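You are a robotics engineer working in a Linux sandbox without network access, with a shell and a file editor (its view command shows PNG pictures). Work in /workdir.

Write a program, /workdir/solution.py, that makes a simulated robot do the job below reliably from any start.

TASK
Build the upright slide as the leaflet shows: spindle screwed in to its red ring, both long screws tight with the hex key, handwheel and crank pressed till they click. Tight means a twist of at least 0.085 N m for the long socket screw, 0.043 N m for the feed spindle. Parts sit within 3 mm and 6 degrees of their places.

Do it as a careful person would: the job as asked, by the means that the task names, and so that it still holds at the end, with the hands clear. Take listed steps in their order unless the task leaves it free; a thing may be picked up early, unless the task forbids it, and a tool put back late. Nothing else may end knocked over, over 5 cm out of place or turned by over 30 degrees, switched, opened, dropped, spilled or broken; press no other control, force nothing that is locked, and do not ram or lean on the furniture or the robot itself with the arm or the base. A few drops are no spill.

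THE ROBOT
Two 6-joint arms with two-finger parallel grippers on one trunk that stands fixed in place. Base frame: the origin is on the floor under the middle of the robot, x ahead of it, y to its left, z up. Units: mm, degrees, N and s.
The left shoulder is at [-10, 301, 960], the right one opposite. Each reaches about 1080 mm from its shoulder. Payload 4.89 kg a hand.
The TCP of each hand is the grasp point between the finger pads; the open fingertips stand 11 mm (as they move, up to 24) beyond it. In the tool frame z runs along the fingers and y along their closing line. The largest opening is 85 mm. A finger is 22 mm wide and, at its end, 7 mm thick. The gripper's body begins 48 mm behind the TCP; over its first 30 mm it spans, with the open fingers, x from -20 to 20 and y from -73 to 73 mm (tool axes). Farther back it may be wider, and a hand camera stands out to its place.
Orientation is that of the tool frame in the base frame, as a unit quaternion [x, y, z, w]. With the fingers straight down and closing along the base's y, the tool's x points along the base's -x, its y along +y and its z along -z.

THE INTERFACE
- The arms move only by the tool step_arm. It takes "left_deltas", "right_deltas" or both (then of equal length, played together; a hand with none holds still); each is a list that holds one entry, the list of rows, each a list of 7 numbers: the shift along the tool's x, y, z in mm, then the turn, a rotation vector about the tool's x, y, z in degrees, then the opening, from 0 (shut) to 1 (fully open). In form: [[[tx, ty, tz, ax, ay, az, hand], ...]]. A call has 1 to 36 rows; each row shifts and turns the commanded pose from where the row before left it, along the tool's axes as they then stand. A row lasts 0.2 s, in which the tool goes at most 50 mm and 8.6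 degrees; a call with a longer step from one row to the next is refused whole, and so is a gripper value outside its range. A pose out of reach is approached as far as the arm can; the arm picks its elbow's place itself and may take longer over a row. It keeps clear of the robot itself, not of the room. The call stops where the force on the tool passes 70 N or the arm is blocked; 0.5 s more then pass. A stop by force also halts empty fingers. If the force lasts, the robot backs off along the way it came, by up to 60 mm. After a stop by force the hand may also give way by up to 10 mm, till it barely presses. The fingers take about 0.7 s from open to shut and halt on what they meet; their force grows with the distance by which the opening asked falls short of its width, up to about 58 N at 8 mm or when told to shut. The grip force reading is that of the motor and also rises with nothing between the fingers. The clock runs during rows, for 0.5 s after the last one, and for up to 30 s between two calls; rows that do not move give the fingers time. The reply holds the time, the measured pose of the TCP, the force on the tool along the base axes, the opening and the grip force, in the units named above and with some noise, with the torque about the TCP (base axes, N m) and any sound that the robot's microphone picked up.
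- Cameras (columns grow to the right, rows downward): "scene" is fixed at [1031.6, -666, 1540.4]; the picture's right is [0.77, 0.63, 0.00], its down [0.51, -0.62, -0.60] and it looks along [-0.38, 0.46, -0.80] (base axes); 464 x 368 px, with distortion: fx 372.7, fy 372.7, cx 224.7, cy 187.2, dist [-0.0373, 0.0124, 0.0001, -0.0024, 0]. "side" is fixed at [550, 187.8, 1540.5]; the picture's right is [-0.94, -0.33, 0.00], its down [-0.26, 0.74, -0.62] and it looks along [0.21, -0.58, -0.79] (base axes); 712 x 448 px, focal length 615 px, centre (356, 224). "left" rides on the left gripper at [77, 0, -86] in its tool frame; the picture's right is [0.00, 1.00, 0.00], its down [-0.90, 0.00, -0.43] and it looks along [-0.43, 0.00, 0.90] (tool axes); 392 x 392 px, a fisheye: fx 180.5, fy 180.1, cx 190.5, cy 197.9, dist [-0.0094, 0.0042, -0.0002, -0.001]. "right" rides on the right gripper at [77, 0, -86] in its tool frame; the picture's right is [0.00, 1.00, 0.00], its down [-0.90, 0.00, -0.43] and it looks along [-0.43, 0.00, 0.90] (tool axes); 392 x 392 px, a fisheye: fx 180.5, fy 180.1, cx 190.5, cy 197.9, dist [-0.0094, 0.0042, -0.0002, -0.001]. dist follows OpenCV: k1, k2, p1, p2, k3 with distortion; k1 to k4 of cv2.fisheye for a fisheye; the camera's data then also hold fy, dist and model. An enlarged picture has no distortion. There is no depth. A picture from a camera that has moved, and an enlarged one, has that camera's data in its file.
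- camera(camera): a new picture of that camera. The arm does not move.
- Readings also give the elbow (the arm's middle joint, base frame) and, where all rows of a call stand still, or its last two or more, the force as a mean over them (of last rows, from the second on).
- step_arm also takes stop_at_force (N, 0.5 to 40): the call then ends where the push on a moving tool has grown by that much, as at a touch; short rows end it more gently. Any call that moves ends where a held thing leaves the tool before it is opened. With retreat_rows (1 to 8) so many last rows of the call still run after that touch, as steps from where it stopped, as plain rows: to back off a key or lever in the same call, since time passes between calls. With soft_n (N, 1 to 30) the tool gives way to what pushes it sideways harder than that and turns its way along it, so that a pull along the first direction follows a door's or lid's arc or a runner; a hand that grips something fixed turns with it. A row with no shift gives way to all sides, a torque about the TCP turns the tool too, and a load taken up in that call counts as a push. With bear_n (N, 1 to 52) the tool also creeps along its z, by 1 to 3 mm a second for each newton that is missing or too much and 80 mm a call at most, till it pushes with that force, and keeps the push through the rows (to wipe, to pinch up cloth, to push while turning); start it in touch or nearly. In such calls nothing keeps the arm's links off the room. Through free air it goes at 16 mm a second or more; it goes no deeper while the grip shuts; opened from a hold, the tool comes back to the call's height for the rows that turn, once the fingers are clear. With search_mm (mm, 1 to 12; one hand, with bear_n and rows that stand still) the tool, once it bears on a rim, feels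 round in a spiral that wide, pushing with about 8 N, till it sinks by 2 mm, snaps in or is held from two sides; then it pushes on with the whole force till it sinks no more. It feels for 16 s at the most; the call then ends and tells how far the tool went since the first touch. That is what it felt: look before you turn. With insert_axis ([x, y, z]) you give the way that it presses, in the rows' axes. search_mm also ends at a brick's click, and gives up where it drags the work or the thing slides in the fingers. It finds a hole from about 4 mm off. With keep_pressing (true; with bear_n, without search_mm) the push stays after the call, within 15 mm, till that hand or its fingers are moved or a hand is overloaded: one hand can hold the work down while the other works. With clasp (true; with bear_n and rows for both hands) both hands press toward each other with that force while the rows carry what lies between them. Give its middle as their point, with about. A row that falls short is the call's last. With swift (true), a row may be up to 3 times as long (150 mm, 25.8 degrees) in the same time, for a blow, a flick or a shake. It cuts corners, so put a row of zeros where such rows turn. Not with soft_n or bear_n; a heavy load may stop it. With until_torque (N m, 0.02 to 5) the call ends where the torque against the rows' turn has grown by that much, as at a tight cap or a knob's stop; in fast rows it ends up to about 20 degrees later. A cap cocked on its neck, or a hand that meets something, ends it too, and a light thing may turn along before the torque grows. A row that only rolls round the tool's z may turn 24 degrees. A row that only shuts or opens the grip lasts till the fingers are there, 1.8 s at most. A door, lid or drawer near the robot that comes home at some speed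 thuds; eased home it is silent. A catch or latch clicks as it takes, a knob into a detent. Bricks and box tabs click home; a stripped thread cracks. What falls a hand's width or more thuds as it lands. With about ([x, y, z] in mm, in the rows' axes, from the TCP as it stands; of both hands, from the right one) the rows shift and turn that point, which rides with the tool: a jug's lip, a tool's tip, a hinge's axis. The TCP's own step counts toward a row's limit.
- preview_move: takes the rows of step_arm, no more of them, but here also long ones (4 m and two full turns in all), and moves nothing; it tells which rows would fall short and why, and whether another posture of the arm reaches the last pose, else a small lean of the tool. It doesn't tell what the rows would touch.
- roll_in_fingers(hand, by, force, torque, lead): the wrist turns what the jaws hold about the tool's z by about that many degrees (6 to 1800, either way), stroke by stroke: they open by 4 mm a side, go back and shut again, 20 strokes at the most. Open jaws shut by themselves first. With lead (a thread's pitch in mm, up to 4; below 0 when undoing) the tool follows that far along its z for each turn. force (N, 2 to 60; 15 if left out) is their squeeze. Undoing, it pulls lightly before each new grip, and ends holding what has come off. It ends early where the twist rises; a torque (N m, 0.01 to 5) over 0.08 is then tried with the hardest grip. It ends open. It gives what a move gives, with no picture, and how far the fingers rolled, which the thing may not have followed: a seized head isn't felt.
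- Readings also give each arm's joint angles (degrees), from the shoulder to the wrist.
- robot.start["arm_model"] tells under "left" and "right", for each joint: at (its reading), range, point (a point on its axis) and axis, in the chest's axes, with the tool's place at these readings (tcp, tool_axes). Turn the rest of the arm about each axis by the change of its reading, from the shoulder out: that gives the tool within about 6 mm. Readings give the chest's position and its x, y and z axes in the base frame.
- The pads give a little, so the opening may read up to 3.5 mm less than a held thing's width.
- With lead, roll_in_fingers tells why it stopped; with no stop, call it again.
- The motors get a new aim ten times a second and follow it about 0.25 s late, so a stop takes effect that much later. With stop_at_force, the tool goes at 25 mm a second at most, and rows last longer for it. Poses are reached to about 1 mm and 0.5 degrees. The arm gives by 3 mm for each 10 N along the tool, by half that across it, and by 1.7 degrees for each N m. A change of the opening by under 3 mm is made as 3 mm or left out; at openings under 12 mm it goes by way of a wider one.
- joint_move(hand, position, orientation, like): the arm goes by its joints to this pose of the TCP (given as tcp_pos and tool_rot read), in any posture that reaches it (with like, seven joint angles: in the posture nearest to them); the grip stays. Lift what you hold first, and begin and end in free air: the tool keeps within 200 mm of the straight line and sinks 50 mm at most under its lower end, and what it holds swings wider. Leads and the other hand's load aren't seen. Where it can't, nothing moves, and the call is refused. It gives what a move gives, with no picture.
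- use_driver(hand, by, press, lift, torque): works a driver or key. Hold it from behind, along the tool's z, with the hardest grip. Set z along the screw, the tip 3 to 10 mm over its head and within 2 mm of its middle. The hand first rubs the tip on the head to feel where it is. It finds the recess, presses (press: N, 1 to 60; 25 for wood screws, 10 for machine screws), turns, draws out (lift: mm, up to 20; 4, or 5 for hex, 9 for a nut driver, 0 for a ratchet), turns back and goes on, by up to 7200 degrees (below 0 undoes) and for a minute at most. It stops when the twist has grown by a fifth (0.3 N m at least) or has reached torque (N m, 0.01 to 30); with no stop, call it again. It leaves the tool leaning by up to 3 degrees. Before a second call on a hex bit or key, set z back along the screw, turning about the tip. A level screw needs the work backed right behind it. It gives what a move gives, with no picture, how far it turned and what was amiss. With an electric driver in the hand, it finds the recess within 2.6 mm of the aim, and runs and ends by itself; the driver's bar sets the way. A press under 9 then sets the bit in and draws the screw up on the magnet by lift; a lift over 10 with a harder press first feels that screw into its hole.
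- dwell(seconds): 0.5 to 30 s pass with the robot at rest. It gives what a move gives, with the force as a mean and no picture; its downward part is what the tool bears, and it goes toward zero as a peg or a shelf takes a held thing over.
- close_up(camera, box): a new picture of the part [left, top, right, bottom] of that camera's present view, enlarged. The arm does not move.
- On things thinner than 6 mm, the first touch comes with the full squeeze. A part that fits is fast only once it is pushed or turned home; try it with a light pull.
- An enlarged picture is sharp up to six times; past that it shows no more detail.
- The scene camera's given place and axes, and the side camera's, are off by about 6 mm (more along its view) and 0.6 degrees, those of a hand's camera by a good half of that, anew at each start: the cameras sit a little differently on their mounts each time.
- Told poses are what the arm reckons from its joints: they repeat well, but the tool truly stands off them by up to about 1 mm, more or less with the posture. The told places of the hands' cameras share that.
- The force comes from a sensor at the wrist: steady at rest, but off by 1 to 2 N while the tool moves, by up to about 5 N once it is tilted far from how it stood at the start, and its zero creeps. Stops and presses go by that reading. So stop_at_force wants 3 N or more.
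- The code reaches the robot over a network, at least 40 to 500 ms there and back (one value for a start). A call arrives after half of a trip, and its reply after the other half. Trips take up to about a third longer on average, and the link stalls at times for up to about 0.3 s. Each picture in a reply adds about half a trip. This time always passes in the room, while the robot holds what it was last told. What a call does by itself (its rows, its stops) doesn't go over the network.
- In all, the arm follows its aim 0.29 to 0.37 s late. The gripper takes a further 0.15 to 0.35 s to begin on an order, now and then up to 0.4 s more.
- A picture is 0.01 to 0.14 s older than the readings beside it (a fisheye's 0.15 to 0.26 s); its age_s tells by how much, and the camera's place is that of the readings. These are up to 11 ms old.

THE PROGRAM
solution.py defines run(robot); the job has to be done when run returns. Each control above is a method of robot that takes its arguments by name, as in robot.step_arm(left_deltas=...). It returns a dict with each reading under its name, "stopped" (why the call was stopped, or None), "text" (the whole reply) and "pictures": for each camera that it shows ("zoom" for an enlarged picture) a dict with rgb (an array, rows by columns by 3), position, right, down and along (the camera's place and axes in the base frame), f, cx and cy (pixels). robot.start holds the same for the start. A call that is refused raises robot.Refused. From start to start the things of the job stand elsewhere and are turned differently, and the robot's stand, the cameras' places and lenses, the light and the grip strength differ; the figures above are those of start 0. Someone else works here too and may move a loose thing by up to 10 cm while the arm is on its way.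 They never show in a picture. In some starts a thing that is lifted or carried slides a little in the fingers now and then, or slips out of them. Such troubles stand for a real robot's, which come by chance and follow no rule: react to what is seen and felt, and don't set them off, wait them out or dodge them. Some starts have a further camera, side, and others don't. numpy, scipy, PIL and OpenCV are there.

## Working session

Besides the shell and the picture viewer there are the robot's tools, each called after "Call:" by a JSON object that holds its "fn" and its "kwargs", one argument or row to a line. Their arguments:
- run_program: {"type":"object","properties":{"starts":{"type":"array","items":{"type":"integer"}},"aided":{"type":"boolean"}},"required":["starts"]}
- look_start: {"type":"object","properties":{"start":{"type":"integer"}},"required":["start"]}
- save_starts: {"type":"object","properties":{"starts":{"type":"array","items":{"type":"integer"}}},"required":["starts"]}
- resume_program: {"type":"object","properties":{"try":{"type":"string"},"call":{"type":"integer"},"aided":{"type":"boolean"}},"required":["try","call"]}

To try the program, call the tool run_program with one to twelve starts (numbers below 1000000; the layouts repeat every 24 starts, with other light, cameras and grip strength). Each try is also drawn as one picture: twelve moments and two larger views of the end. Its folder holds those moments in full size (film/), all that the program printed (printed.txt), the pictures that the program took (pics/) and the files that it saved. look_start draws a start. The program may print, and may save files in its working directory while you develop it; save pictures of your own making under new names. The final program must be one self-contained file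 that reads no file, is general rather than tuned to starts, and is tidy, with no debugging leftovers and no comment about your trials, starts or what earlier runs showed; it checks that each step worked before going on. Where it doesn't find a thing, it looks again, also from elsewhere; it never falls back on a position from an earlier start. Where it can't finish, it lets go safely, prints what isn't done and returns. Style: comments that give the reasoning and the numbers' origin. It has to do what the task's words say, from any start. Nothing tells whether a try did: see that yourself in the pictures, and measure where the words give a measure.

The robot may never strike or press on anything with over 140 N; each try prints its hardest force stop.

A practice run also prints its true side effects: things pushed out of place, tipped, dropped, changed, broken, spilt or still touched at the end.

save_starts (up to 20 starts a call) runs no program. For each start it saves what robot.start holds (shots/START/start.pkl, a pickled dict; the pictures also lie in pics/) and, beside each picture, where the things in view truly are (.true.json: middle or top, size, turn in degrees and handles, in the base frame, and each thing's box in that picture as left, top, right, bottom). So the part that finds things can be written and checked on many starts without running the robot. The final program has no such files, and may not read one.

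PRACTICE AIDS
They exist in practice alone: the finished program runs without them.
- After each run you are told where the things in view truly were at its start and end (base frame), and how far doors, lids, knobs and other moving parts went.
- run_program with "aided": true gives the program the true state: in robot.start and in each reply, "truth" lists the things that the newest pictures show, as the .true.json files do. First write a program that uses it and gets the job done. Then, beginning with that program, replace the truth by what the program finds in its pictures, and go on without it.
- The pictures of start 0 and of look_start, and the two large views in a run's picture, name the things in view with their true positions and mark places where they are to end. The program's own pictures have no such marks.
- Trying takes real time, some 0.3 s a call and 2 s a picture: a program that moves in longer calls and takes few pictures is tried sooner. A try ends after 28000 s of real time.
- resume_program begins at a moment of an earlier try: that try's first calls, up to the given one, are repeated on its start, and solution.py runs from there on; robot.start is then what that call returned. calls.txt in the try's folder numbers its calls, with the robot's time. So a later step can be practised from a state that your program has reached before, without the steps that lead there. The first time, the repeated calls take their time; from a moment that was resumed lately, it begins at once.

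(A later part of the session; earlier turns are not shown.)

```bash
cd /workdir; ls -R runs/003_start0 | head -60; cat runs/003_start0/calls.txt; python3 -c "
import json,glob
for s in range(18,24):
    seen={}
    for f in sorted(glob.glob(f'shots/{s}/pics/*.true.json')):
        for t in json.load(open(f))['things']:
            if 'yaw' not in t: print(t); continue
            seen[(t['name'],tuple(t['centre']))]=t
    print('START',s,[f.split('_')[1].split('.')[0] for f in sorted(glob.glob(f'shots/{s}/pics/*.true.json'))])
    for k in sorted(seen): 
        t=seen[k]; print('   ',t['name'],t['centre'],t['yaw'],t['tilt'], t['size'] if 'hex' in t['name'] else '')
"; grep -h -o '{"name": "blue hex key[^}]*}' shots/3/pics/*.true.json
```

```text
runs/003_start0:
calls.txt
film
film.png
pics
printed.txt
solution.py

runs/003_start0/film:
00_0s.png
01_0s.png
02_0s.png
03_0s.png
04_0s.png
05_0s.png
06_1s.png
07_1s.png
08_1s.png
09_1s.png
10_1s.png
11_1s.png

runs/003_start0/pics:
000_left.json
000_left.png
000_right.json
000_right.png
000_scene.json
000_scene.png
000_side.json
000_side.png
001_zoom.json
001_zoom.png
002_zoom.json
002_zoom.png
003_zoom.json
003_zoom.png
004_zoom.json
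004_zoom.png
005_zoom.json
005_zoom.png
006_zoom.json
006_zoom.png
007_zoom.json
007_zoom.png
008_zoom.json
008_zoom.png
009_zoom.json
009_zoom.png
010_zoom.json
010_zoom.png
011_zoom.json
011_zoom.png
012_zoom.json
012_zoom.png
1 0.1 s close_up
2 0.2 s close_up
3 0.3 s close_up
4 0.4 s close_up
5 0.5 s close_up
6 0.6 s close_up
7 0.8 s close_up
8 0.9 s close_up
9 1.0 s close_up
10 1.1 s close_up
11 1.2 s close_up
12 1.4 s close_up
{'name': 'door', 'centre': [150.0, -606.0, 999.0], 'handles': [[-122.0, -526.0, 978.0]], 'moves': 'turns', 'axis': [0.0, 0.0, -1.0], 'pivot': [542.0, -582.0, 1000.0], 'now': 0.0, 'shut_open': [0.0, 100.0], 'box': [-9, 2, 127, 154]}
{'name': 'door', 'centre': [150.0, -606.0, 999.0], 'handles': [[-122.0, -526.0, 978.0]], 'moves': 'turns', 'axis': [0.0, 0.0, -1.0], 'pivot': [542.0, -582.0, 1000.0], 'now': 0.0, 'shut_open': [0.0, 100.0], 'box': [14, -4, 172, 373]}
{'name': 'door', 'centre': [150.0, -606.0, 999.0], 'handles': [[-122.0, -526.0, 978.0]], 'moves': 'turns', 'axis': [0.0, 0.0, -1.0], 'pivot': [542.0, -582.0, 1000.0], 'now': 0.0, 'shut_open': [0.0, 100.0], 'box': [251, -10, 426, 272]}
{'name': 'door', 'centre': [150.0, -606.0, 999.0], 'handles': [[-122.0, -526.0, 978.0]], 'moves': 'turns', 'axis': [0.0, 0.0, -1.0], 'pivot': [542.0, -582.0, 1000.0], 'now': 0.0, 'shut_open': [0.0, 100.0], 'box': [527, 0, 712, 448]}
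START 18 ['left', 'right', 'scene', 'side']
    crank handle [1027.0, -126.0, 746.0] 146.0 90 
    feed spindle [875.0, -90.0, 786.0] -90.0 0 
    graduated collar [948.0, -139.0, 746.0] 147.0 0 
    guide column [785.0, -90.0, 794.0] -90.0 0 
    guide column [830.0, -90.0, 794.0] -90.0 0 
    head plate [814.0, -510.0, 748.0] -13.0 0 
    long socket screw [784.0, -22.0, 806.0] -90.0 2 
    long socket screw [820.0, -22.0, 806.0] -90.0 2 
    red buffer ring [799.0, -149.0, 744.0] -138.0 0 
    red buffer ring [817.0, -367.0, 744.0] 91.0 0 
    slide foot [896.0, -283.0, 751.0] 96.0 0 
    slide handwheel [744.0, -276.0, 748.0] -131.0 0 
    slide table [1015.0, 37.0, 761.0] 124.0 0 
    stepped shaft [780.0, 90.0, 774.0] -90.0 0 
    thrust ring [968.0, -403.0, 743.0] -77.0 0 
START 19 ['left', 'right', 'scene', 'side']
    crank handle [871.0, 34.0, 746.0] -159.0 90 
    feed spindle [775.0, -90.0, 786.0] -90.0 0 
    graduated collar [807.0, -286.0, 746.0] 157.0 0 
    guide column [685.0, -90.0, 794.0] -90.0 0 
    guide column [730.0, -90.0, 794.0] -90.0 0 
    head plate [759.0, -501.0, 748.0] 121.0 0 
    long socket screw [684.0, -22.0, 806.0] -90.0 2 
    long socket screw [720.0, -22.0, 806.0] -90.0 2 
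    red buffer ring [642.0, -165.0, 744.0] -9.0 0 
    red buffer ring [687.0, -154.0, 744.0] 167.0 0 
    short shaft [715.0, 90.0, 767.0] -90.0 0 
    slide foot [832.0, -381.0, 751.0] 0.0 0 
    slide handwheel [907.0, -192.0, 748.0] -30.0 0 
    slide table [741.0, -224.0, 761.0] -70.0 0 
    stepped shaft [680.0, 90.0, 774.0] -90.0 0 
    thrust ring [676.0, -253.0, 743.0] 173.0 0 
START 20 ['left', 'right', 'scene', 'side']
    black shaft [431.0, 629.0, 777.0] -45.0 0 
    blue hex key [529.0, 568.0, 797.0] -45.0 0 [68.0, 16.0, 106.0]
    crank handle [624.0, 681.0, 746.0] 26.0 90 
    feed spindle [576.0, 520.0, 786.0] -45.0 0 
    graduated collar [847.0, 327.0, 746.0] 134.0 0 
    guide column [513.0, 456.0, 794.0] -45.0 0 
    guide column [545.0, 488.0, 794.0] -45.0 0 
    head plate [713.0, 217.0, 748.0] -35.0 0 
    long socket screw [464.0, 503.0, 806.0] -45.0 2 
    long socket screw [489.0, 529.0, 806.0] -45.0 2 
    red buffer ring [461.0, 417.0, 744.0] -91.0 0 
    red buffer ring [804.0, 264.0, 744.0] 146.0 0 
    slide foot [777.0, 396.0, 751.0] -115.0 0 
    slide handwheel [556.0, 416.0, 748.0] 63.0 0 
    slide table [636.0, 384.0, 761.0] -137.0 0 
    thrust ring [536.0, 644.0, 743.0] 148.0 0 
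START 21 ['left', 'right', 'scene', 'side']
    crank handle [888.0, -234.0, 746.0] 123.0 90 
    feed spindle [825.0, -190.0, 786.0] -90.0 0 
    graduated collar [787.0, -157.0, 746.0] 89.0 0 
    guide column [735.0, -190.0, 794.0] -90.0 0 
    guide column [780.0, -190.0, 794.0] -90.0 0 
    head plate [818.0, -415.0, 748.0] -90.0 0 
    long socket screw [734.0, -122.0, 806.0] -90.0 2 
    long socket screw [770.0, -122.0, 806.0] -90.0 2 
    red buffer ring [771.0, -284.0, 744.0] 23.0 0 
    red buffer ring [847.0, -324.0, 744.0] -159.0 0 
    short shaft [765.0, -10.0, 767.0] -90.0 0 
    slide foot [825.0, -579.0, 751.0] -8.0 0 
    slide handwheel [694.0, -300.0, 748.0] 138.0 0 
    slide table [929.0, -391.0, 761.0] -79.0 0 
    stepped shaft [730.0, -10.0, 774.0] -90.0 0 
    thrust ring [790.0, -347.0, 743.0] 116.0 0 
START 22 ['left', 'right', 'scene', 'side']
    crank handle [854.0, -166.0, 746.0] 124.0 90 
    feed spindle [775.0, -90.0, 786.0] -90.0 0 
    graduated collar [607.0, -264.0, 746.0] -135.0 0 
    guide column [685.0, -90.0, 794.0] -90.0 0 
    guide column [730.0, -90.0, 794.0] -90.0 0 
    head plate [902.0, -322.0, 748.0] 30.0 0 
    long socket screw [684.0, -22.0, 806.0] -90.0 2 
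    long socket screw [720.0, -22.0, 806.0] -90.0 2 
    red buffer ring [637.0, -385.0, 744.0] 167.0 0 
    red buffer ring [667.0, 31.0, 744.0] 132.0 0 
    short shaft [715.0, 90.0, 767.0] -90.0 0 
    slide foot [757.0, -211.0, 751.0] 82.0 0 
    slide handwheel [764.0, -336.0, 748.0] -43.0 0 
    slide table [654.0, -145.0, 761.0] 170.0 0 
    stepped shaft [680.0, 90.0, 774.0] -90.0 0 
    thrust ring [920.0, -142.0, 743.0] -119.0 0 
START 23 ['left', 'right', 'scene', 'side']
    blue hex key [776.0, -22.0, 797.0] -90.0 0 [68.0, 16.0, 106.0]
    crank handle [749.0, 47.0, 746.0] 20.0 90 
    feed spindle [775.0, -90.0, 786.0] -90.0 0 
    graduated collar [651.0, -266.0, 746.0] 166.0 0 
    guide column [685.0, -90.0, 794.0] -90.0 0 
    guide column [730.0, -90.0, 794.0] -90.0 0 
    head plate [723.0, -477.0, 748.0] -28.0 0 
    long socket screw [684.0, -22.0, 806.0] -90.0 2 
    long socket screw [720.0, -22.0, 806.0] -90.0 2 
    red buffer ring [713.0, -234.0, 744.0] -164.0 0 
    red buffer ring [841.0, 48.0, 744.0] -148.0 0 
    slide foot [829.0, -284.0, 751.0] 168.0 0 
    slide handwheel [661.0, -375.0, 748.0] 82.0 0 
    slide table [686.0, -178.0, 761.0] 3.0 0 
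    stepped shaft [680.0, 90.0, 774.0] -90.0 0 
    thrust ring [855.0, -170.0, 743.0] 4.0 0 
{"name": "blue hex key", "centre": [776.0, -72.0, 797.0], "size": [68.0, 16.0, 106.0], "yaw": -90.0, "tilt": 0, "foot_top_z": [744.0, 850.0], "box": [138, 243, 170, 268]}
{"name": "blue hex key", "centre": [776.0, -72.0, 797.0], "size": [68.0, 16.0, 106.0], "yaw": -90.0, "tilt": 0, "foot_top_z": [744.0, 850.0]}
{"name": "blue hex key", "centre": [776.0, -72.0, 797.0], "size": [68.0, 16.0, 106.0], "yaw": -90.0, "tilt": 0, "foot_top_z": [744.0, 850.0], "box": [265, 259, 294, 294]}
{"name": "blue hex key", "centre": [776.0, -72.0, 797.0], "size": [68.0, 16.0, 106.0], "yaw": -90.0, "tilt": 0, "foot_top_z": [744.0, 850.0]}
```

View /workdir/runs/003_start0/pics/001_zoom.png

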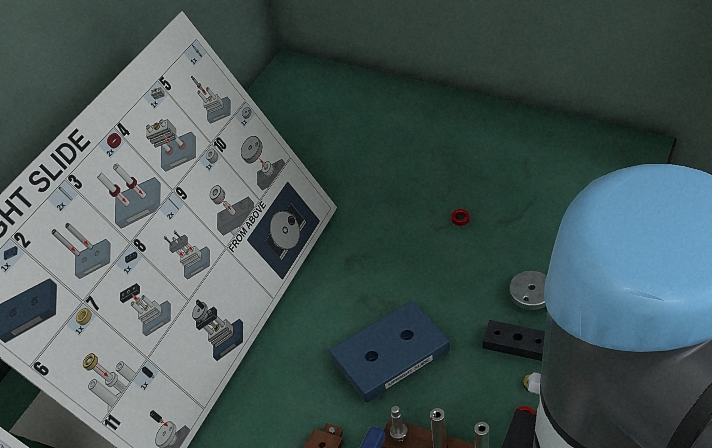

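View /workdir/runs/003_start0/pics/002_zoom.png

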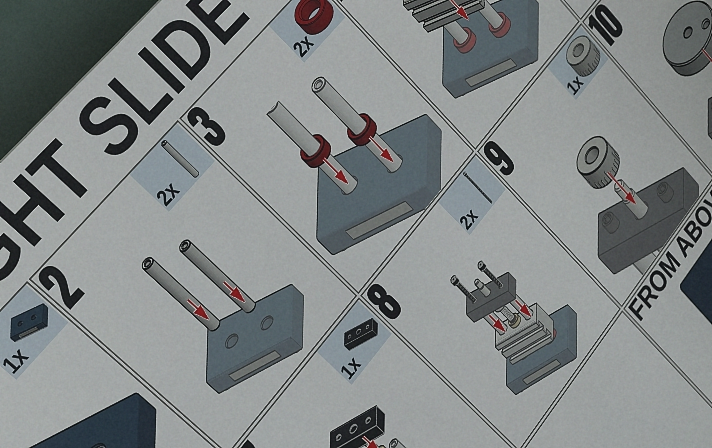

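View /workdir/runs/003_start0/pics/009_zoom.png

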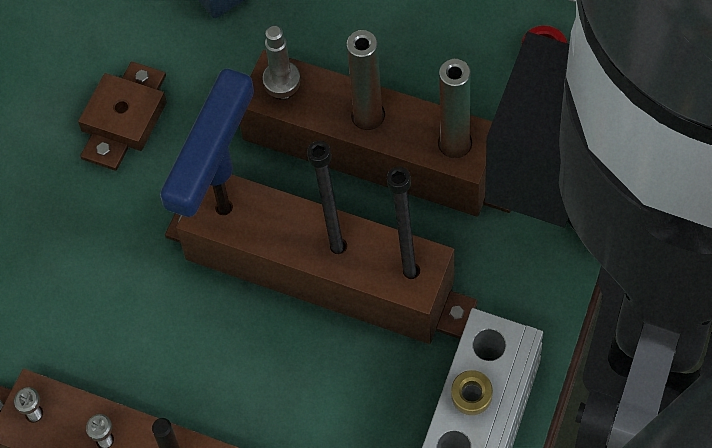

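View /workdir/runs/003_start0/pics/010_zoom.png

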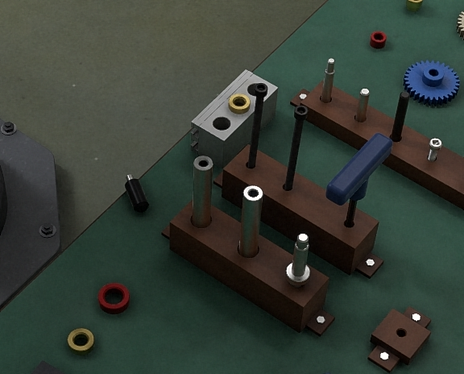

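```bash
cd /workdir; mkdir -p tmp; python3 -c "
from PIL import Image, ImageDraw
for name,rng in (('a',range(0,12)),('b',range(12,24))):
    W=Image.new('RGB',(4*464,3*368))
    for i,s in enumerate(rng):
        im=Image.open(f'shots/{s}/pics/000_scene.png').convert('RGB'); 
        print(s,im.size, Image.open(f'shots/{s}/pics/000_side.png').size, Image.open(f'shots/{s}/pics/000_left.png').size)
        im=im.resize((464,368))
        ImageDraw.Draw(im).text((5,5),str(s),fill='yellow')
        W.paste(im,((i%4)*464,(i//4)*368))
    W.save(f'tmp/scenes_{name}.png')
"
```

```text
0 (464, 368) (712, 448) (392, 392)
1 (464, 368) (712, 448) (392, 392)
2 (464, 368) (712, 448) (392, 392)
3 (464, 368) (712, 448) (392, 392)
4 (464, 368) (712, 448) (392, 392)
5 (464, 368) (712, 448) (392, 392)
6 (464, 368) (712, 448) (392, 392)
7 (464, 368) (712, 448) (392, 392)
8 (464, 368) (712, 448) (392, 392)
9 (464, 368) (712, 448) (392, 392)
10 (464, 368) (712, 448) (392, 392)
11 (464, 368) (712, 448) (392, 392)
12 (464, 368) (712, 448) (392, 392)
13 (464, 368) (712, 448) (392, 392)
14 (464, 368) (712, 448) (392, 392)
15 (464, 368) (712, 448) (392, 392)
16 (464, 368) (712, 448) (392, 392)
17 (464, 368) (712, 448) (392, 392)
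18 (464, 368) (712, 448) (392, 392)
19 (464, 368) (712, 448) (392, 392)
20 (464, 368) (712, 448) (392, 392)
21 (464, 368) (712, 448) (392, 392)
22 (464, 368) (712, 448) (392, 392)
23 (464, 368) (712, 448) (392, 392)
```

View /workdir/tmp/scenes_a.png

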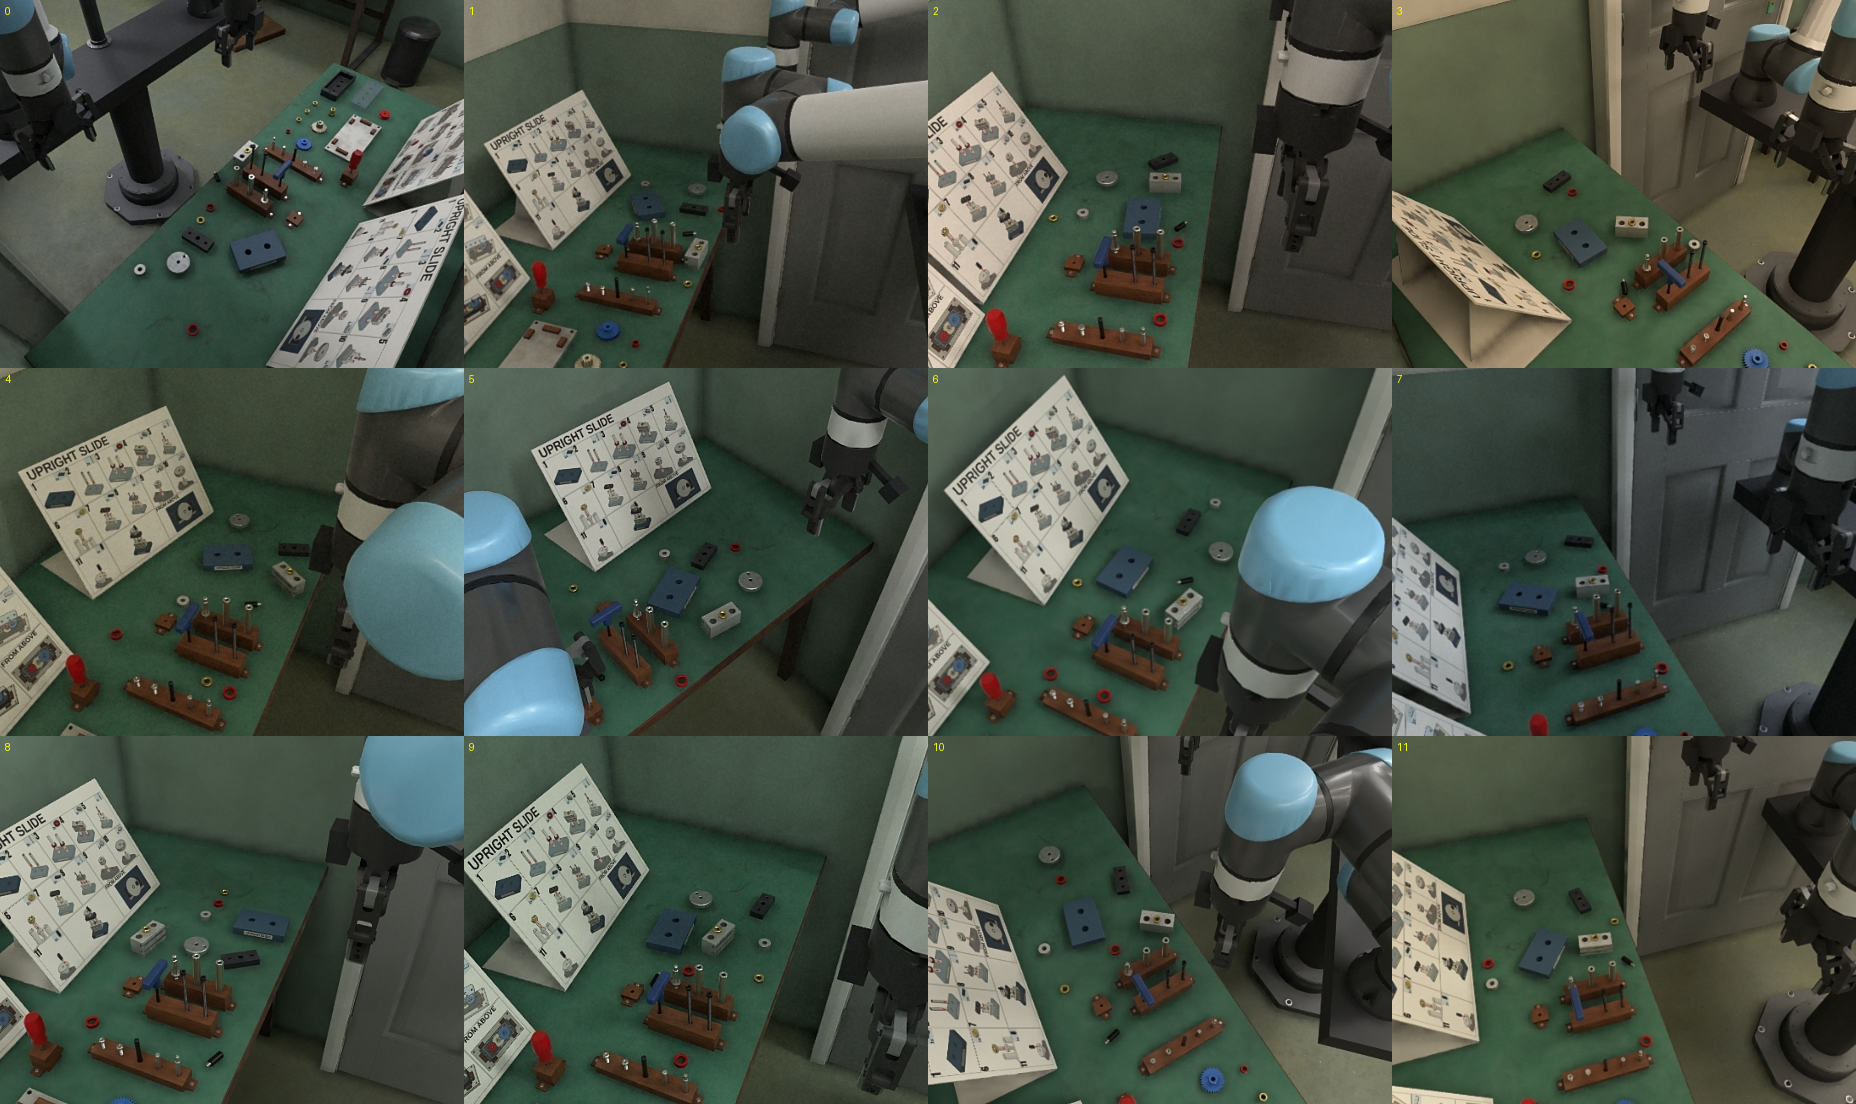

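View /workdir/tmp/scenes_b.png

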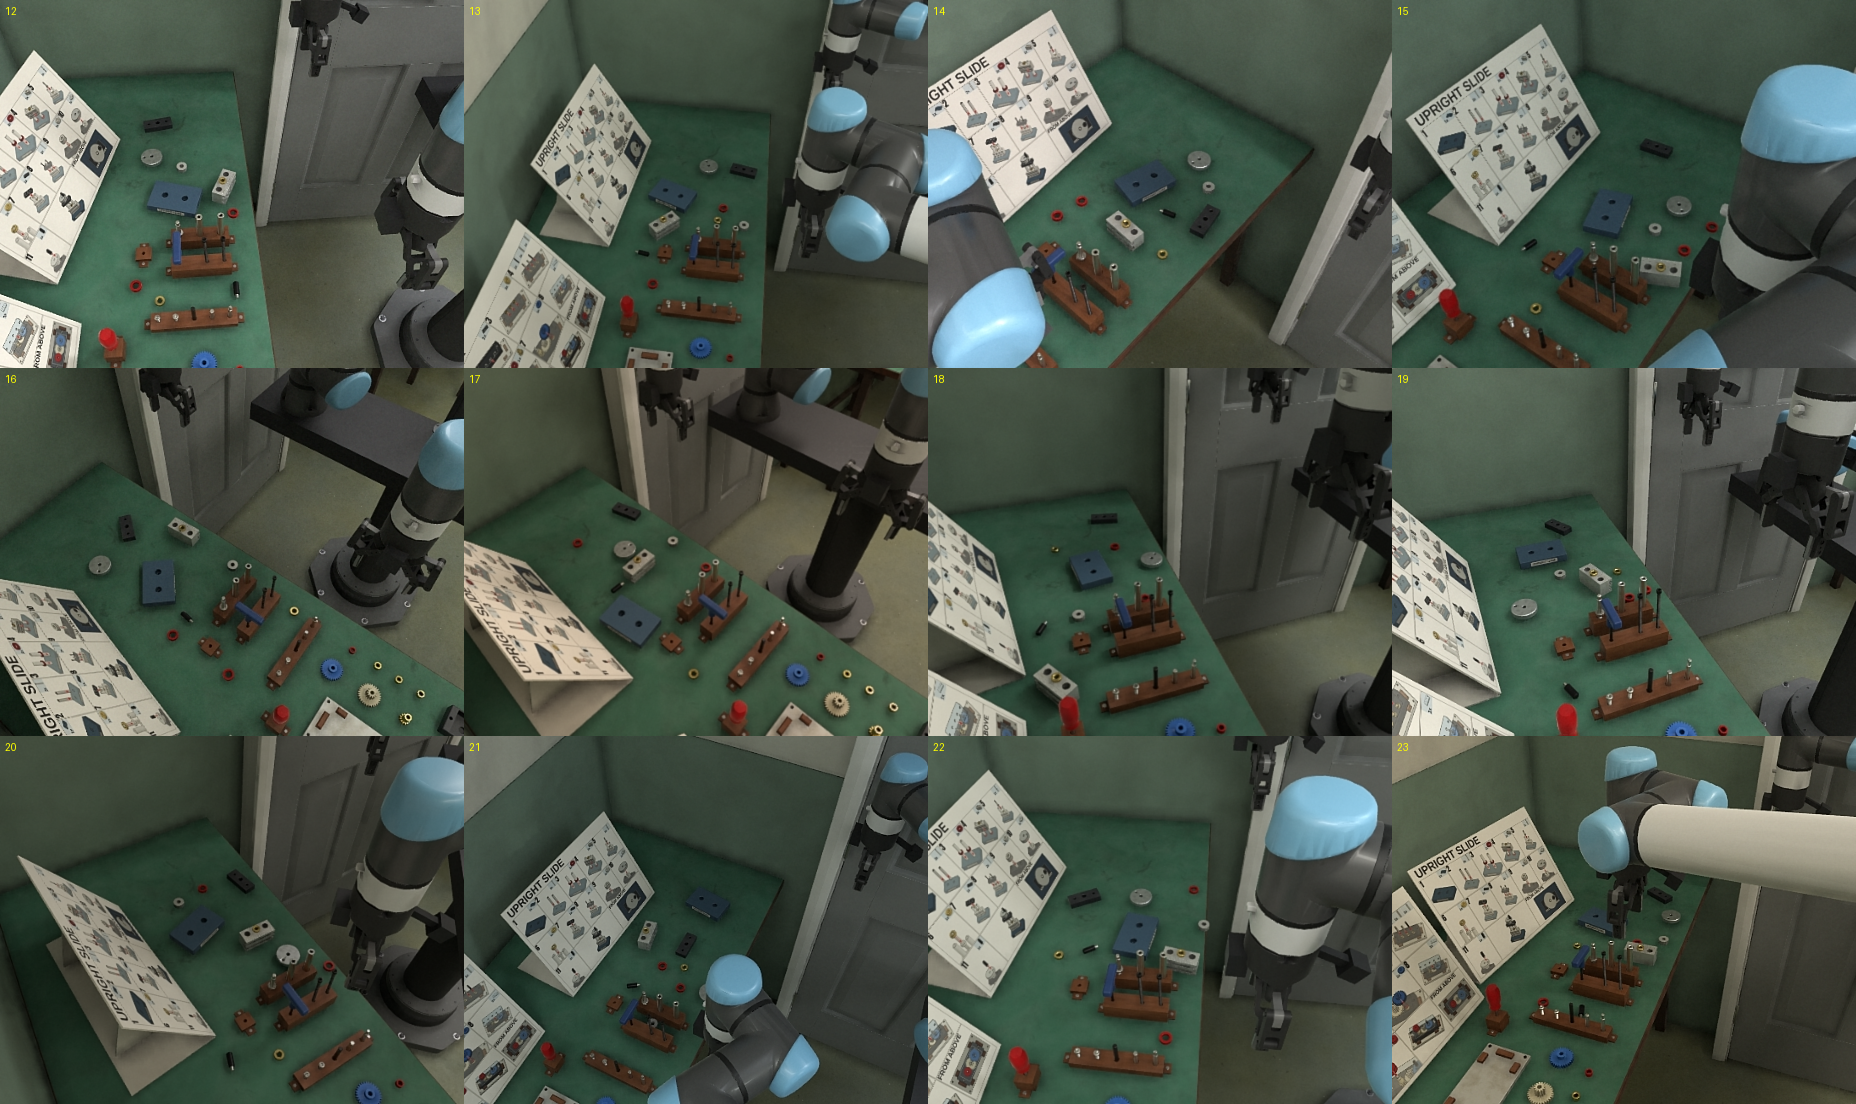

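```bash
cd /workdir; cat > base.py <<'EOF'
import numpy as np, cv2, pickle
from scipy.spatial.transform import Rotation as Rot
def down(yaw=0.0, pitch=0.0):
    "tool pointing down; yaw about base z; pitch tilts the fingers toward the camera's opposite side"
    return Rot.from_euler('z',yaw,degrees=True).as_matrix() @ Rot.from_euler('y',180-pitch,degrees=True).as_matrix()
class Arm:
    def __init__(s, robot, hand):
        s.r=robot; s.h=hand; s.last=robot.start; s.grip=min(1.0,robot.start[hand+'_gripper_width']/85)
    def pos(s): return np.array(s.last[s.h+'_tcp_pos'],float)
    def rot(s): return Rot.from_quat(s.last[s.h+'_tool_rot']).as_matrix()
    def rows(s,p0,R0,p1,R1,mm=45,deg=8):
        rv=Rot.from_matrix(R0.T@R1).as_rotvec()
        n=int(max(1,np.ceil(np.linalg.norm(p1-p0)/mm),np.ceil(np.degrees(np.linalg.norm(rv))/deg)))
        out=[];R=R0
        for i in range(n):
            out.append([*map(float,R.T@(p1-p0)/n),*map(float,np.degrees(rv/n)),float(s.grip)])
            R=R@Rot.from_rotvec(rv/n).as_matrix()
        return out
    def step(s,rows,**kw):
        s.last=s.r.step_arm(**{s.h+'_deltas':[rows]},**kw); return s.last
    def goto(s,p,R=None,mm=45,deg=8,**kw):
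        R=s.rot() if R is None else R
        rows=s.rows(s.pos(),s.rot(),np.array(p,float),R,mm,deg)
        for i in range(0,len(rows),36): s.step(rows[i:i+36],**kw)
        return s.last
EOF
cat > solution.py <<'EOF'
from base import *
def run(robot):
    a=Arm(robot,'right')
    r=a.goto([800,-330,1000],down(0,35))
    print(r['text']); print(r.keys(), r['pictures'].keys())
    r=a.step([[0,0,0,0,0,0,1]]); print(r['text'])
    r=robot.camera(camera='right'); print(r['text'], r.keys())
    for y in range(60,260,50):
        for x in range(70,320,50):
            r=robot.close_up(camera='right',box=[x,y,x+65,y+65])
    print(r['text'])
EOF
```

```text
(no output)
```

Call:
{"fn": "run_program", "kwargs": {
  "starts": [0]
}}

```text
start 0: the program crashed; ended at 0 s after 0 calls; force stops 0; side effects: none; picture: runs/004_start0/film.png
truly, at the start (base frame, mm): slide foot middle [836.0, -300.0, 751.0], turned 58.0 degrees; guide column middle [685.0, -190.0, 794.0], turned -90.0 degrees; red buffer ring middle [665.0, -272.0, 744.0], turned 32.0 degrees; guide column middle [730.0, -190.0, 794.0], turned -90.0 degrees; red buffer ring middle [836.0, -531.0, 744.0], turned -68.0 degrees; slide table middle [633.0, -77.0, 761.0], turned -90.0 degrees; thrust ring middle [671.0, -317.0, 743.0], turned 68.0 degrees; head plate middle [703.0, -364.0, 748.0], turned -175.0 degrees; graduated collar middle [652.0, -508.0, 746.0], turned -6.0 degrees; long socket screw middle [684.0, -122.0, 806.0], turned -90.0 degrees; long socket screw middle [720.0, -122.0, 806.0], turned -90.0 degrees; feed spindle middle [775.0, -190.0, 786.0], turned -90.0 degrees; slide handwheel middle [710.0, -440.0, 748.0], turned 87.0 degrees; crank handle middle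 [613.0, -183.0, 746.0], turned 57.0 degrees; stepped shaft middle [680.0, -10.0, 774.0], turned -90.0 degrees; short shaft middle [715.0, -10.0, 767.0], turned -90.0 degrees
truly, at the end (base frame, mm): slide foot middle [836.0, -300.0, 751.0], turned 58.0 degrees; guide column middle [685.0, -190.0, 794.0], turned -90.0 degrees; red buffer ring middle [665.0, -272.0, 744.0], turned 32.0 degrees; guide column middle [730.0, -190.0, 794.0], turned -90.0 degrees; red buffer ring middle [836.0, -531.0, 744.0], turned -68.0 degrees; slide table middle [633.0, -77.0, 761.0], turned -90.0 degrees; thrust ring middle [671.0, -317.0, 743.0], turned 68.0 degrees; head plate middle [703.0, -364.0, 748.0], turned -175.0 degrees; graduated collar middle [652.0, -508.0, 746.0], turned -6.0 degrees; long socket screw middle [684.0, -122.0, 806.0], turned -90.0 degrees; long socket screw middle [720.0, -122.0, 806.0], turned -90.0 degrees; feed spindle middle [775.0, -190.0, 786.0], turned -90.0 degrees; slide handwheel middle [710.0, -440.0, 748.0], turned 87.0 degrees; crank handle middle [613.0, -183.0, 746.0], turned 57.0 degrees; stepped shaft middle [680.0, -10.0, 774.0], turned -90.0 degrees; short shaft middle [715.0, -10.0, 767.0], turned -90.0 degrees
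Traceback (most recent call last):
  File "solution.py", line 1, in <module>
    from base import *
ModuleNotFoundError: No module named 'base'
```

```bash
cd /workdir; sed 1d solution.py > t1.py; cat > mk.sh <<'EOF'
#!/bin/bash
cat "$@" > /workdir/solution.py
EOF
chmod +x mk.sh; ./mk.sh base.py t1.py
```

```text
(no output)
```

Call:
{"fn": "run_program", "kwargs": {
  "starts": [0]
}}

```text
start 0: the program ran to its end; ended at 6 s after 23 calls; force stops 0; side effects: none; picture: runs/005_start0/film.png
truly, at the start (base frame, mm): slide foot middle [836.0, -300.0, 751.0], turned 58.0 degrees; guide column middle [685.0, -190.0, 794.0], turned -90.0 degrees; red buffer ring middle [665.0, -272.0, 744.0], turned 32.0 degrees; guide column middle [730.0, -190.0, 794.0], turned -90.0 degrees; red buffer ring middle [836.0, -531.0, 744.0], turned -68.0 degrees; slide table middle [633.0, -77.0, 761.0], turned -90.0 degrees; thrust ring middle [671.0, -317.0, 743.0], turned 68.0 degrees; head plate middle [703.0, -364.0, 748.0], turned -175.0 degrees; graduated collar middle [652.0, -508.0, 746.0], turned -6.0 degrees; long socket screw middle [684.0, -122.0, 806.0], turned -90.0 degrees; long socket screw middle [720.0, -122.0, 806.0], turned -90.0 degrees; feed spindle middle [775.0, -190.0, 786.0], turned -90.0 degrees; slide handwheel middle [710.0, -440.0, 748.0], turned 87.0 degrees; crank handle middle [613.0, -183.0, 746.0], turned 57.0 degrees; stepped shaft middle [680.0, -10.0, 774.0], turned -90.0 degrees; short shaft middle [715.0, -10.0, 767.0], turned -90.0 degrees
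truly, at the end (base frame, mm): slide foot middle [836.0, -300.0, 751.0], turned 58.0 degrees; guide column middle [685.0, -190.0, 794.0], turned -90.0 degrees; red buffer ring middle [665.0, -272.0, 744.0], turned 32.0 degrees; guide column middle [730.0, -190.0, 794.0], turned -90.0 degrees; red buffer ring middle [836.0, -531.0, 744.0], turned -68.0 degrees; slide table middle [633.0, -77.0, 761.0], turned -90.0 degrees; thrust ring middle [671.0, -317.0, 743.0], turned 68.0 degrees; head plate middle [703.0, -364.0, 748.0], turned -175.0 degrees; graduated collar middle [652.0, -508.0, 746.0], turned -6.0 degrees; long socket screw middle [684.0, -122.0, 806.0], turned -90.0 degrees; long socket screw middle [720.0, -122.0, 806.0], turned -90.0 degrees; feed spindle middle [775.0, -190.0, 786.0], turned -90.0 degrees; slide handwheel middle [710.0, -440.0, 748.0], turned 87.0 degrees; crank handle middle [613.0, -183.0, 746.0], turned 57.0 degrees; blue hex key middle [776.0, -122.0, 797.0], turned -90.0 degrees; stepped shaft middle [680.0, -10.0, 774.0], turned -90.0 degrees
time: 2.3
left_tcp_pos: [559.5, -27.6, 1028.3]
left_tool_rot: [0.0, 1.0, -0.001, 0.0]
left_ft_force: [-0.2, -0.1, -0.3]
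left_torque: [0.02, -0.03, -0.01]
left_gripper_width: 85.3
left_grasp_force: 0.0
left_joint angles: [30.3, 24.0, 0.0, 77.4, 101.4, 89.9, 30.3]
left_elbow: [205.8, 327.1, 1348.0]
right_tcp_pos: [800.2, -330.0, 1000.0]
right_tool_rot: [0.003, 0.954, -0.001, 0.298]
right_ft_force: [1.4, -1.0, 1.4]
right_torque: [0.06, 0.26, 0.08]
right_gripper_width: 85.3
right_grasp_force: 0.1
right_joint angles: [-4.2, 24.6, 0.0, 96.7, 156.0, 87.8, -3.2]
right_elbow: [236.8, -425.9, 1345.8]
right joints allow a turn about the tool's z of: [170.0, -170.0]
chest position: [-0.2, 0.2, 960.0]
chest axes: [[1.0, 0.0001, 0.0], [-0.0001, 1.0, -0.0001], [0.0, 0.0001, 1.0]]
dict_keys(['stopped', 'text', 'time', 'left_tcp_pos', 'left_tool_rot', 'left_ft_force', 'left_torque', 'left_gripper_width', 'left_grasp_force', 'left_joint angles', 'left_elbow', 'right_tcp_pos', 'right_tool_rot', 'right_ft_force', 'right_torque', 'right_gripper_width', 'right_grasp_force', 'right_joint angles', 'right_elbow', "right joints allow a turn about the tool's z of", 'chest position', 'chest axes', 'pictures']) dict_keys([])
time: 3.2
left_tcp_pos: [559.5, -27.7, 1028.2]
left_tool_rot: [0.0, 1.0, -0.001, -0.001]
left_ft_force: [-0.2, -0.6, -0.2]
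left_mean force: [-0.05, -0.33, -0.19]
left_torque: [0.1, -0.03, 0.0]
left_gripper_width: 85.3
left_grasp_force: 0.0
left_joint angles: [30.3, 24.0, 0.0, 77.4, 101.4, 89.9, 30.3]
left_elbow: [205.8, 327.1, 1348.0]
right_tcp_pos: [800.3, -330.5, 999.9]
right_tool_rot: [0.002, 0.954, 0.0, 0.3]
right_ft_force: [1.0, -1.5, 1.3]
right_mean force: [0.94, -1.69, 1.36]
right_torque: [0.15, 0.23, 0.14]
right_gripper_width: 85.3
right_grasp_force: 0.1
right_joint angles: [-4.2, 24.6, 0.0, 96.9, 156.4, 87.6, -3.3]
right_elbow: [236.8, -425.9, 1345.8]
right joints allow a turn about the tool's z of: [170.0, -170.0]
chest position: [-0.2, 0.1, 960.0]
chest axes: [[1.0, 0.0, 0.0], [0.0, 1.0, 0.0], [0.0, 0.0, 1.0]]
taken dict_keys(['stopped', 'text', 'taken', 'pictures'])
3.25 times; it has an f, cx and cy of its own
```

```bash
cd /workdir; ls runs/005_start0/pics | head -20; cat runs/005_start0/pics/00[45]*.json; python3 -c "
from PIL import Image
import glob
print([Image.open(f).size for f in sorted(glob.glob('runs/005_start0/pics/*.png'))])"
```

```text
000_left.json
000_left.png
000_right.json
000_right.png
000_scene.json
000_scene.png
000_side.json
000_side.png
003_right.json
003_right.png
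004_zoom.json
004_zoom.png
005_zoom.json
005_zoom.png
006_zoom.json
006_zoom.png
007_zoom.json
007_zoom.png
008_zoom.json
008_zoom.png
{"position": [687.6, -330.5, 1026.2], "right": [0.0036, 1.0, 0.001], "down": [0.4945, -0.0026, 0.8691], "along": [0.8691, -0.0027, -0.4945], "f": 496.6, "cx": 546.9, "cy": 612.7, "age_s": 0.154}{"position": [687.6, -330.5, 1026.2], "right": [0.0036, 1.0, 0.0009], "down": [0.4945, -0.0026, 0.8691], "along": [0.8691, -0.0027, -0.4945], "f": 638.6, "cx": 375.9, "cy": 665.7, "age_s": 0.174}[(392, 392), (392, 392), (464, 368), (712, 448), (392, 392), (392, 392), (392, 392), (392, 392), (392, 392), (392, 392), (392, 392), (392, 392), (392, 392), (392, 392), (392, 392), (392, 392), (392, 392), (392, 392), (392, 392), (392, 392), (392, 392), (392, 392), (392, 392), (392, 392), (392, 392)]
```

```bash
cd /workdir; cat > tools.py <<'EOF'
import numpy as np, cv2, json, glob, pickle
from PIL import Image
def load(path):
    d=json.load(open(path.replace('.png','.json')))
    d['rgb']=np.array(Image.open(path).convert('RGB'))
    for k in ('position','right','down','along'): d[k]=np.array(d[k],float)
    return d
def project(c,P):
    P=np.asarray(P,float)-c['position']
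    x,y,z=P@c['right'],P@c['down'],P@c['along']
    m=c.get('model')
    if m=='fisheye':
        r=np.hypot(x,y)+1e-9; t=np.arctan2(r,z); k=c['dist']
        td=t*(1+k[0]*t**2+k[1]*t**4+k[2]*t**6+k[3]*t**8)
        a,b=td*x/r,td*y/r
    else:
        z=np.where(z>1e-6,z,1e-6)
        a,b=x/z,y/z
        if m=='radial':
            k1,k2,p1,p2,k3=c['dist']; r2=a*a+b*b; s=1+k1*r2+k2*r2**2+k3*r2**3
            a,b=a*s+2*p1*a*b+p2*(r2+2*a*a), b*s+p1*(r2+2*b*b)+2*p2*a*b
    return np.stack([c['f']*a+c['cx'],c.get('fy',c['f'])*b+c['cy']],-1)
def sample(c,P):
    uv=project(c,P).astype(np.float32)
    h,w=c['rgb'].shape[:2]
    ok=(uv[...,0]>0)&(uv[...,0]<w-1)&(uv[...,1]>0)&(uv[...,1]<h-1)
    return cv2.remap(c['rgb'],uv[...,0],uv[...,1],cv2.INTER_CUBIC),ok
def sheet(files,out,cols=4,scale=1.0,label=True):
    from PIL import ImageDraw
    ims=[Image.open(f).convert('RGB') if isinstance(f,str) else Image.fromarray(f) for f in files]
    ims=[i.resize((int(i.width*scale),int(i.height*scale)),Image.LANCZOS) for i in ims]
    w=max(i.width for i in ims);h=max(i.height for i in ims)
    W=Image.new('RGB',(w*min(cols,len(ims)),h*((len(ims)+cols-1)//cols)))
    for k,i in enumerate(ims):
        if label and isinstance(files[k],str): ImageDraw.Draw(i).text((3,3),files[k].split('/')[-1],fill='yellow')
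        W.paste(i,((k%cols)*w,(k//cols)*h))
    W.save(out)
EOF
python3 -c "
from tools import *
cs=[load(f) for f in sorted(glob.glob('runs/005_start0/pics/*zoom.png'))]
c=cs[0]
f=1000
u,v=np.meshgrid(np.arange(-950,950),np.arange(-950,450))
P=c['position']+300*(c['along']+u[...,None]/f*c['right']+v[...,None]/f*c['down'])
out=np.zeros(u.shape+(3,),np.uint8)
for k in sorted(cs,key=lambda k:k['f']):
    im,ok=sample(k,P); out[ok]=im[ok]
Image.fromarray(out).save('tmp/leaf.png')
print([k['f'] for k in cs])
"
```

```text
[496.6, 638.6, 692.2, 576.9, 401.2, 694.7, 895.8, 940.4, 827.4, 558.7, 800.2, 1008.5, 1050.1, 924.1, 666.2, 723.1, 937.4, 979.8, 853.9, 586.7]
```

View /workdir/tmp/leaf.png

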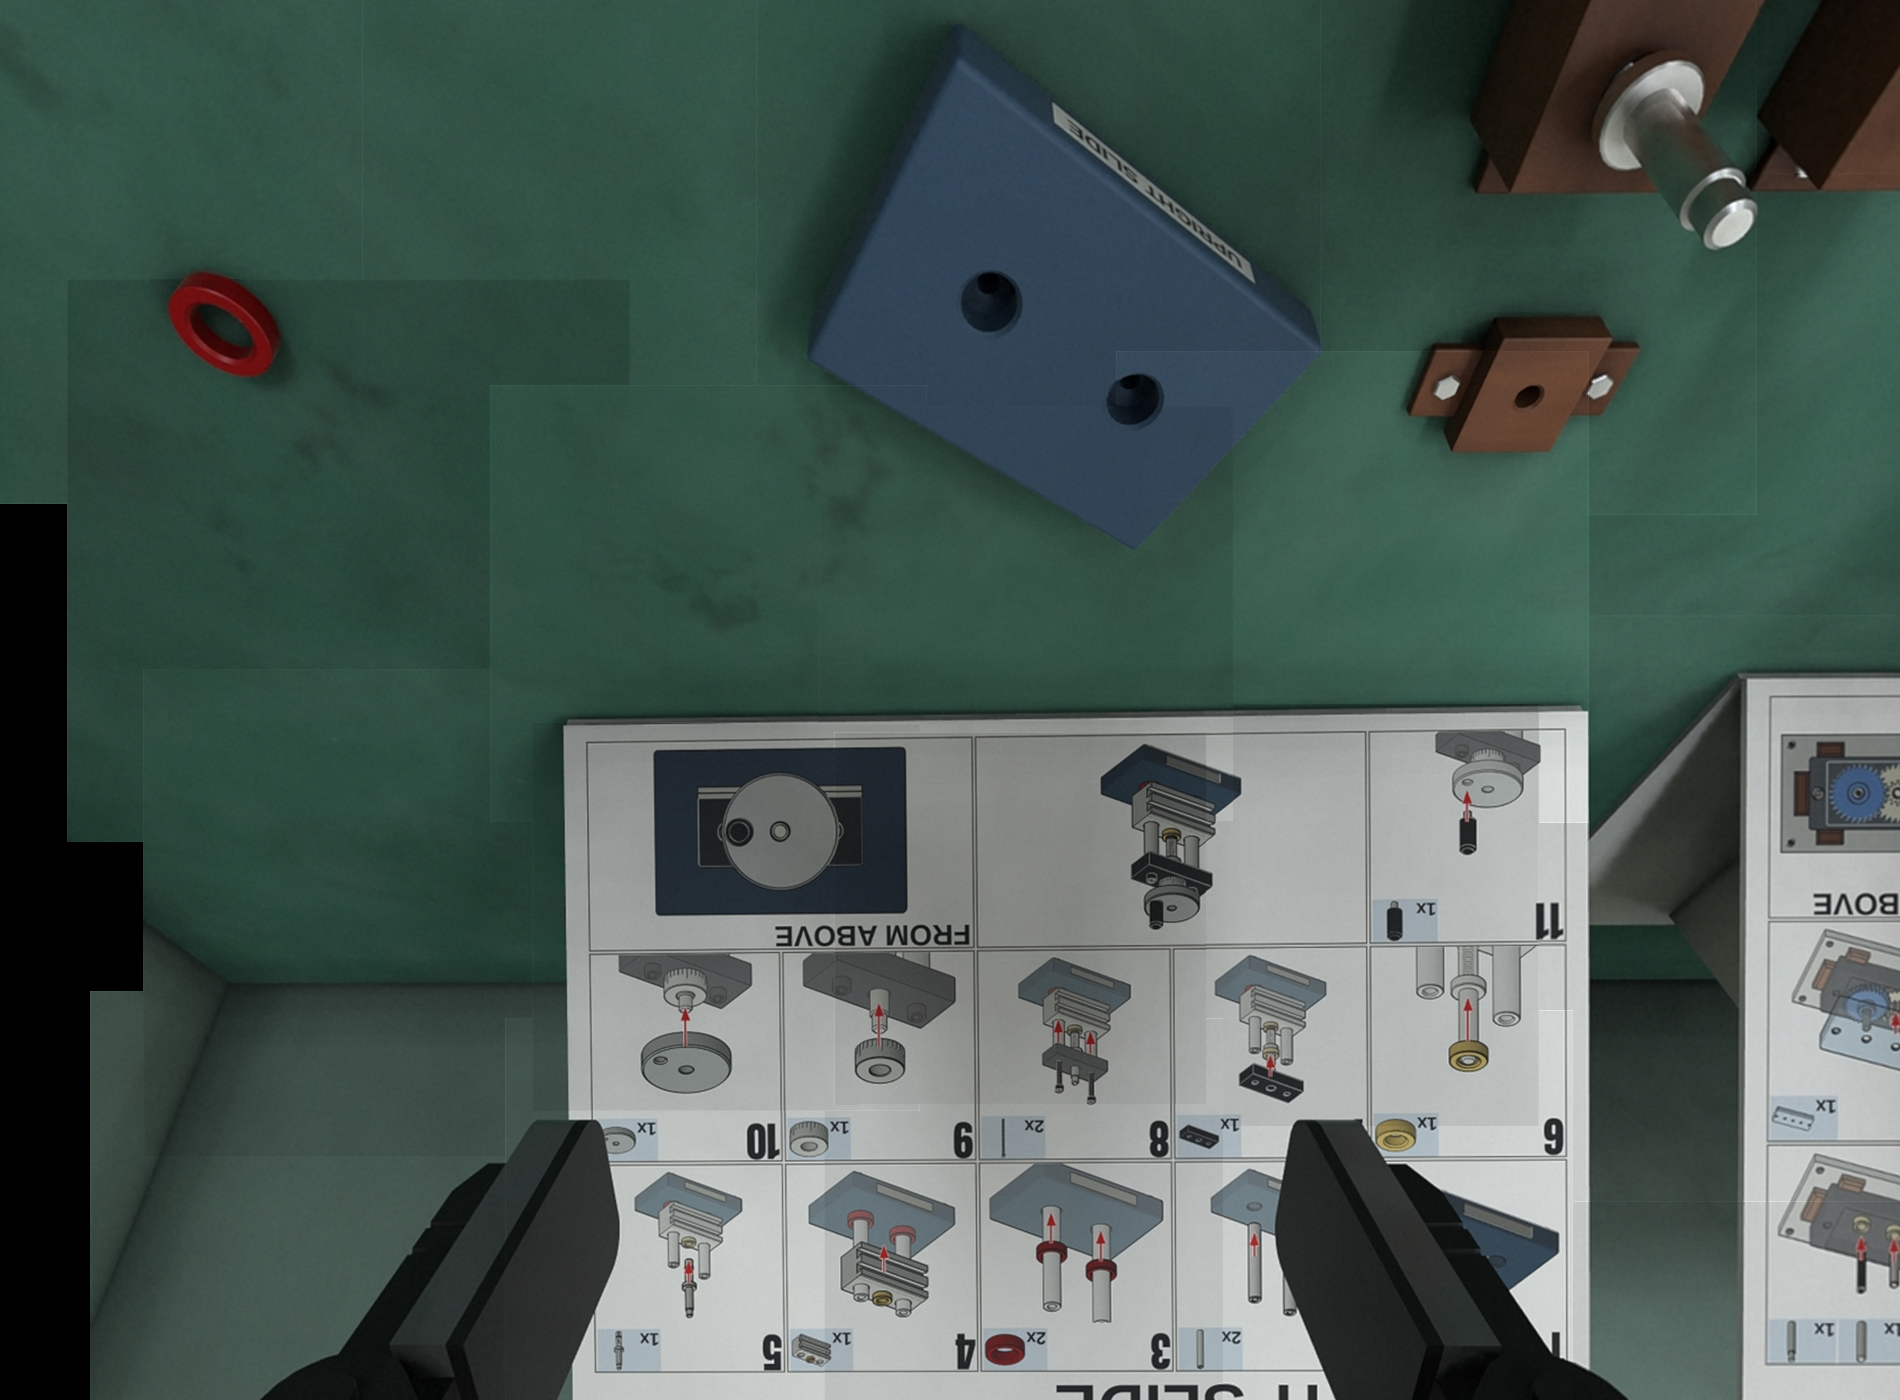

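```bash
cd /workdir; cat >> base.py <<'EOF'
def project(c,P):
    P=np.asarray(P,float)-c['position']
    x,y,z=P@c['right'],P@c['down'],P@c['along']
    m=c.get('model')
    if m=='fisheye':
        r=np.hypot(x,y)+1e-9; t=np.arctan2(r,z); k=c['dist']
        td=t*(1+k[0]*t**2+k[1]*t**4+k[2]*t**6+k[3]*t**8)
        a,b=td*x/r,td*y/r
    else:
        z=np.where(z>1e-6,z,1e-6)
        a,b=x/z,y/z
        if m=='radial':
            k1,k2,p1,p2,k3=c['dist']; r2=a*a+b*b; s=1+k1*r2+k2*r2**2+k3*r2**3
            a,b=a*s+2*p1*a*b+p2*(r2+2*a*a), b*s+p1*(r2+2*b*b)+2*p2*a*b
    return np.stack([c['f']*a+c['cx'],c.get('fy',c['f'])*b+c['cy']],-1)
CAM=np.array([77,0,-86.]); CAMZ=np.array([-0.43,0,0.903])
def aim(a,target,dist,yaw=0,pitch=-25.4,px=65):
    R=down(yaw,pitch)
    a.goto(np.array(target,float)-R@(CAM+dist*CAMZ),R)
    a.step([[0,0,0,0,0,0,a.grip]])
    return a.r.close_up(camera=a.h,box=[190-px//2,198-px//2,190+px//2,198+px//2])['pictures']['zoom']
EOF
cat > t1.py <<'EOF'
def run(robot):
    a=Arm(robot,'right')
    r=a.goto([940,-330,1010],down(0,25))
    r=a.step([[0,0,0,0,0,0,1]]); print(r['text'])
    r=robot.camera(camera='right')
    for y in range(110,330,50):
        for x in range(70,320,50):
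            r=robot.close_up(camera='right',box=[x,y,x+65,y+65])
    a.goto([800,-330,1010],down(0,0))
    for t,d,px in [([836,-300,762],200,130),([710,-440,756],170,66),([652,-508,752],170,50),([703,-364,756],170,100),([671,-317,747],170,50)]:
        aim(a,t,d,0,-15,px)
    a.goto([700,-330,1010],down(0,0))
    aim(a,[613,-183,746],260,0,0,50)
    aim(a,[775,-190,800],240,0,0,66)
    aim(a,[776,-122,820],240,0,0,66)
    aim(a,[700,-122,868],200,0,-15,66)
    aim(a,[700,-190,844],200,0,-15,66)
EOF
./mk.sh base.py t1.py
```

```text
(no output)
```

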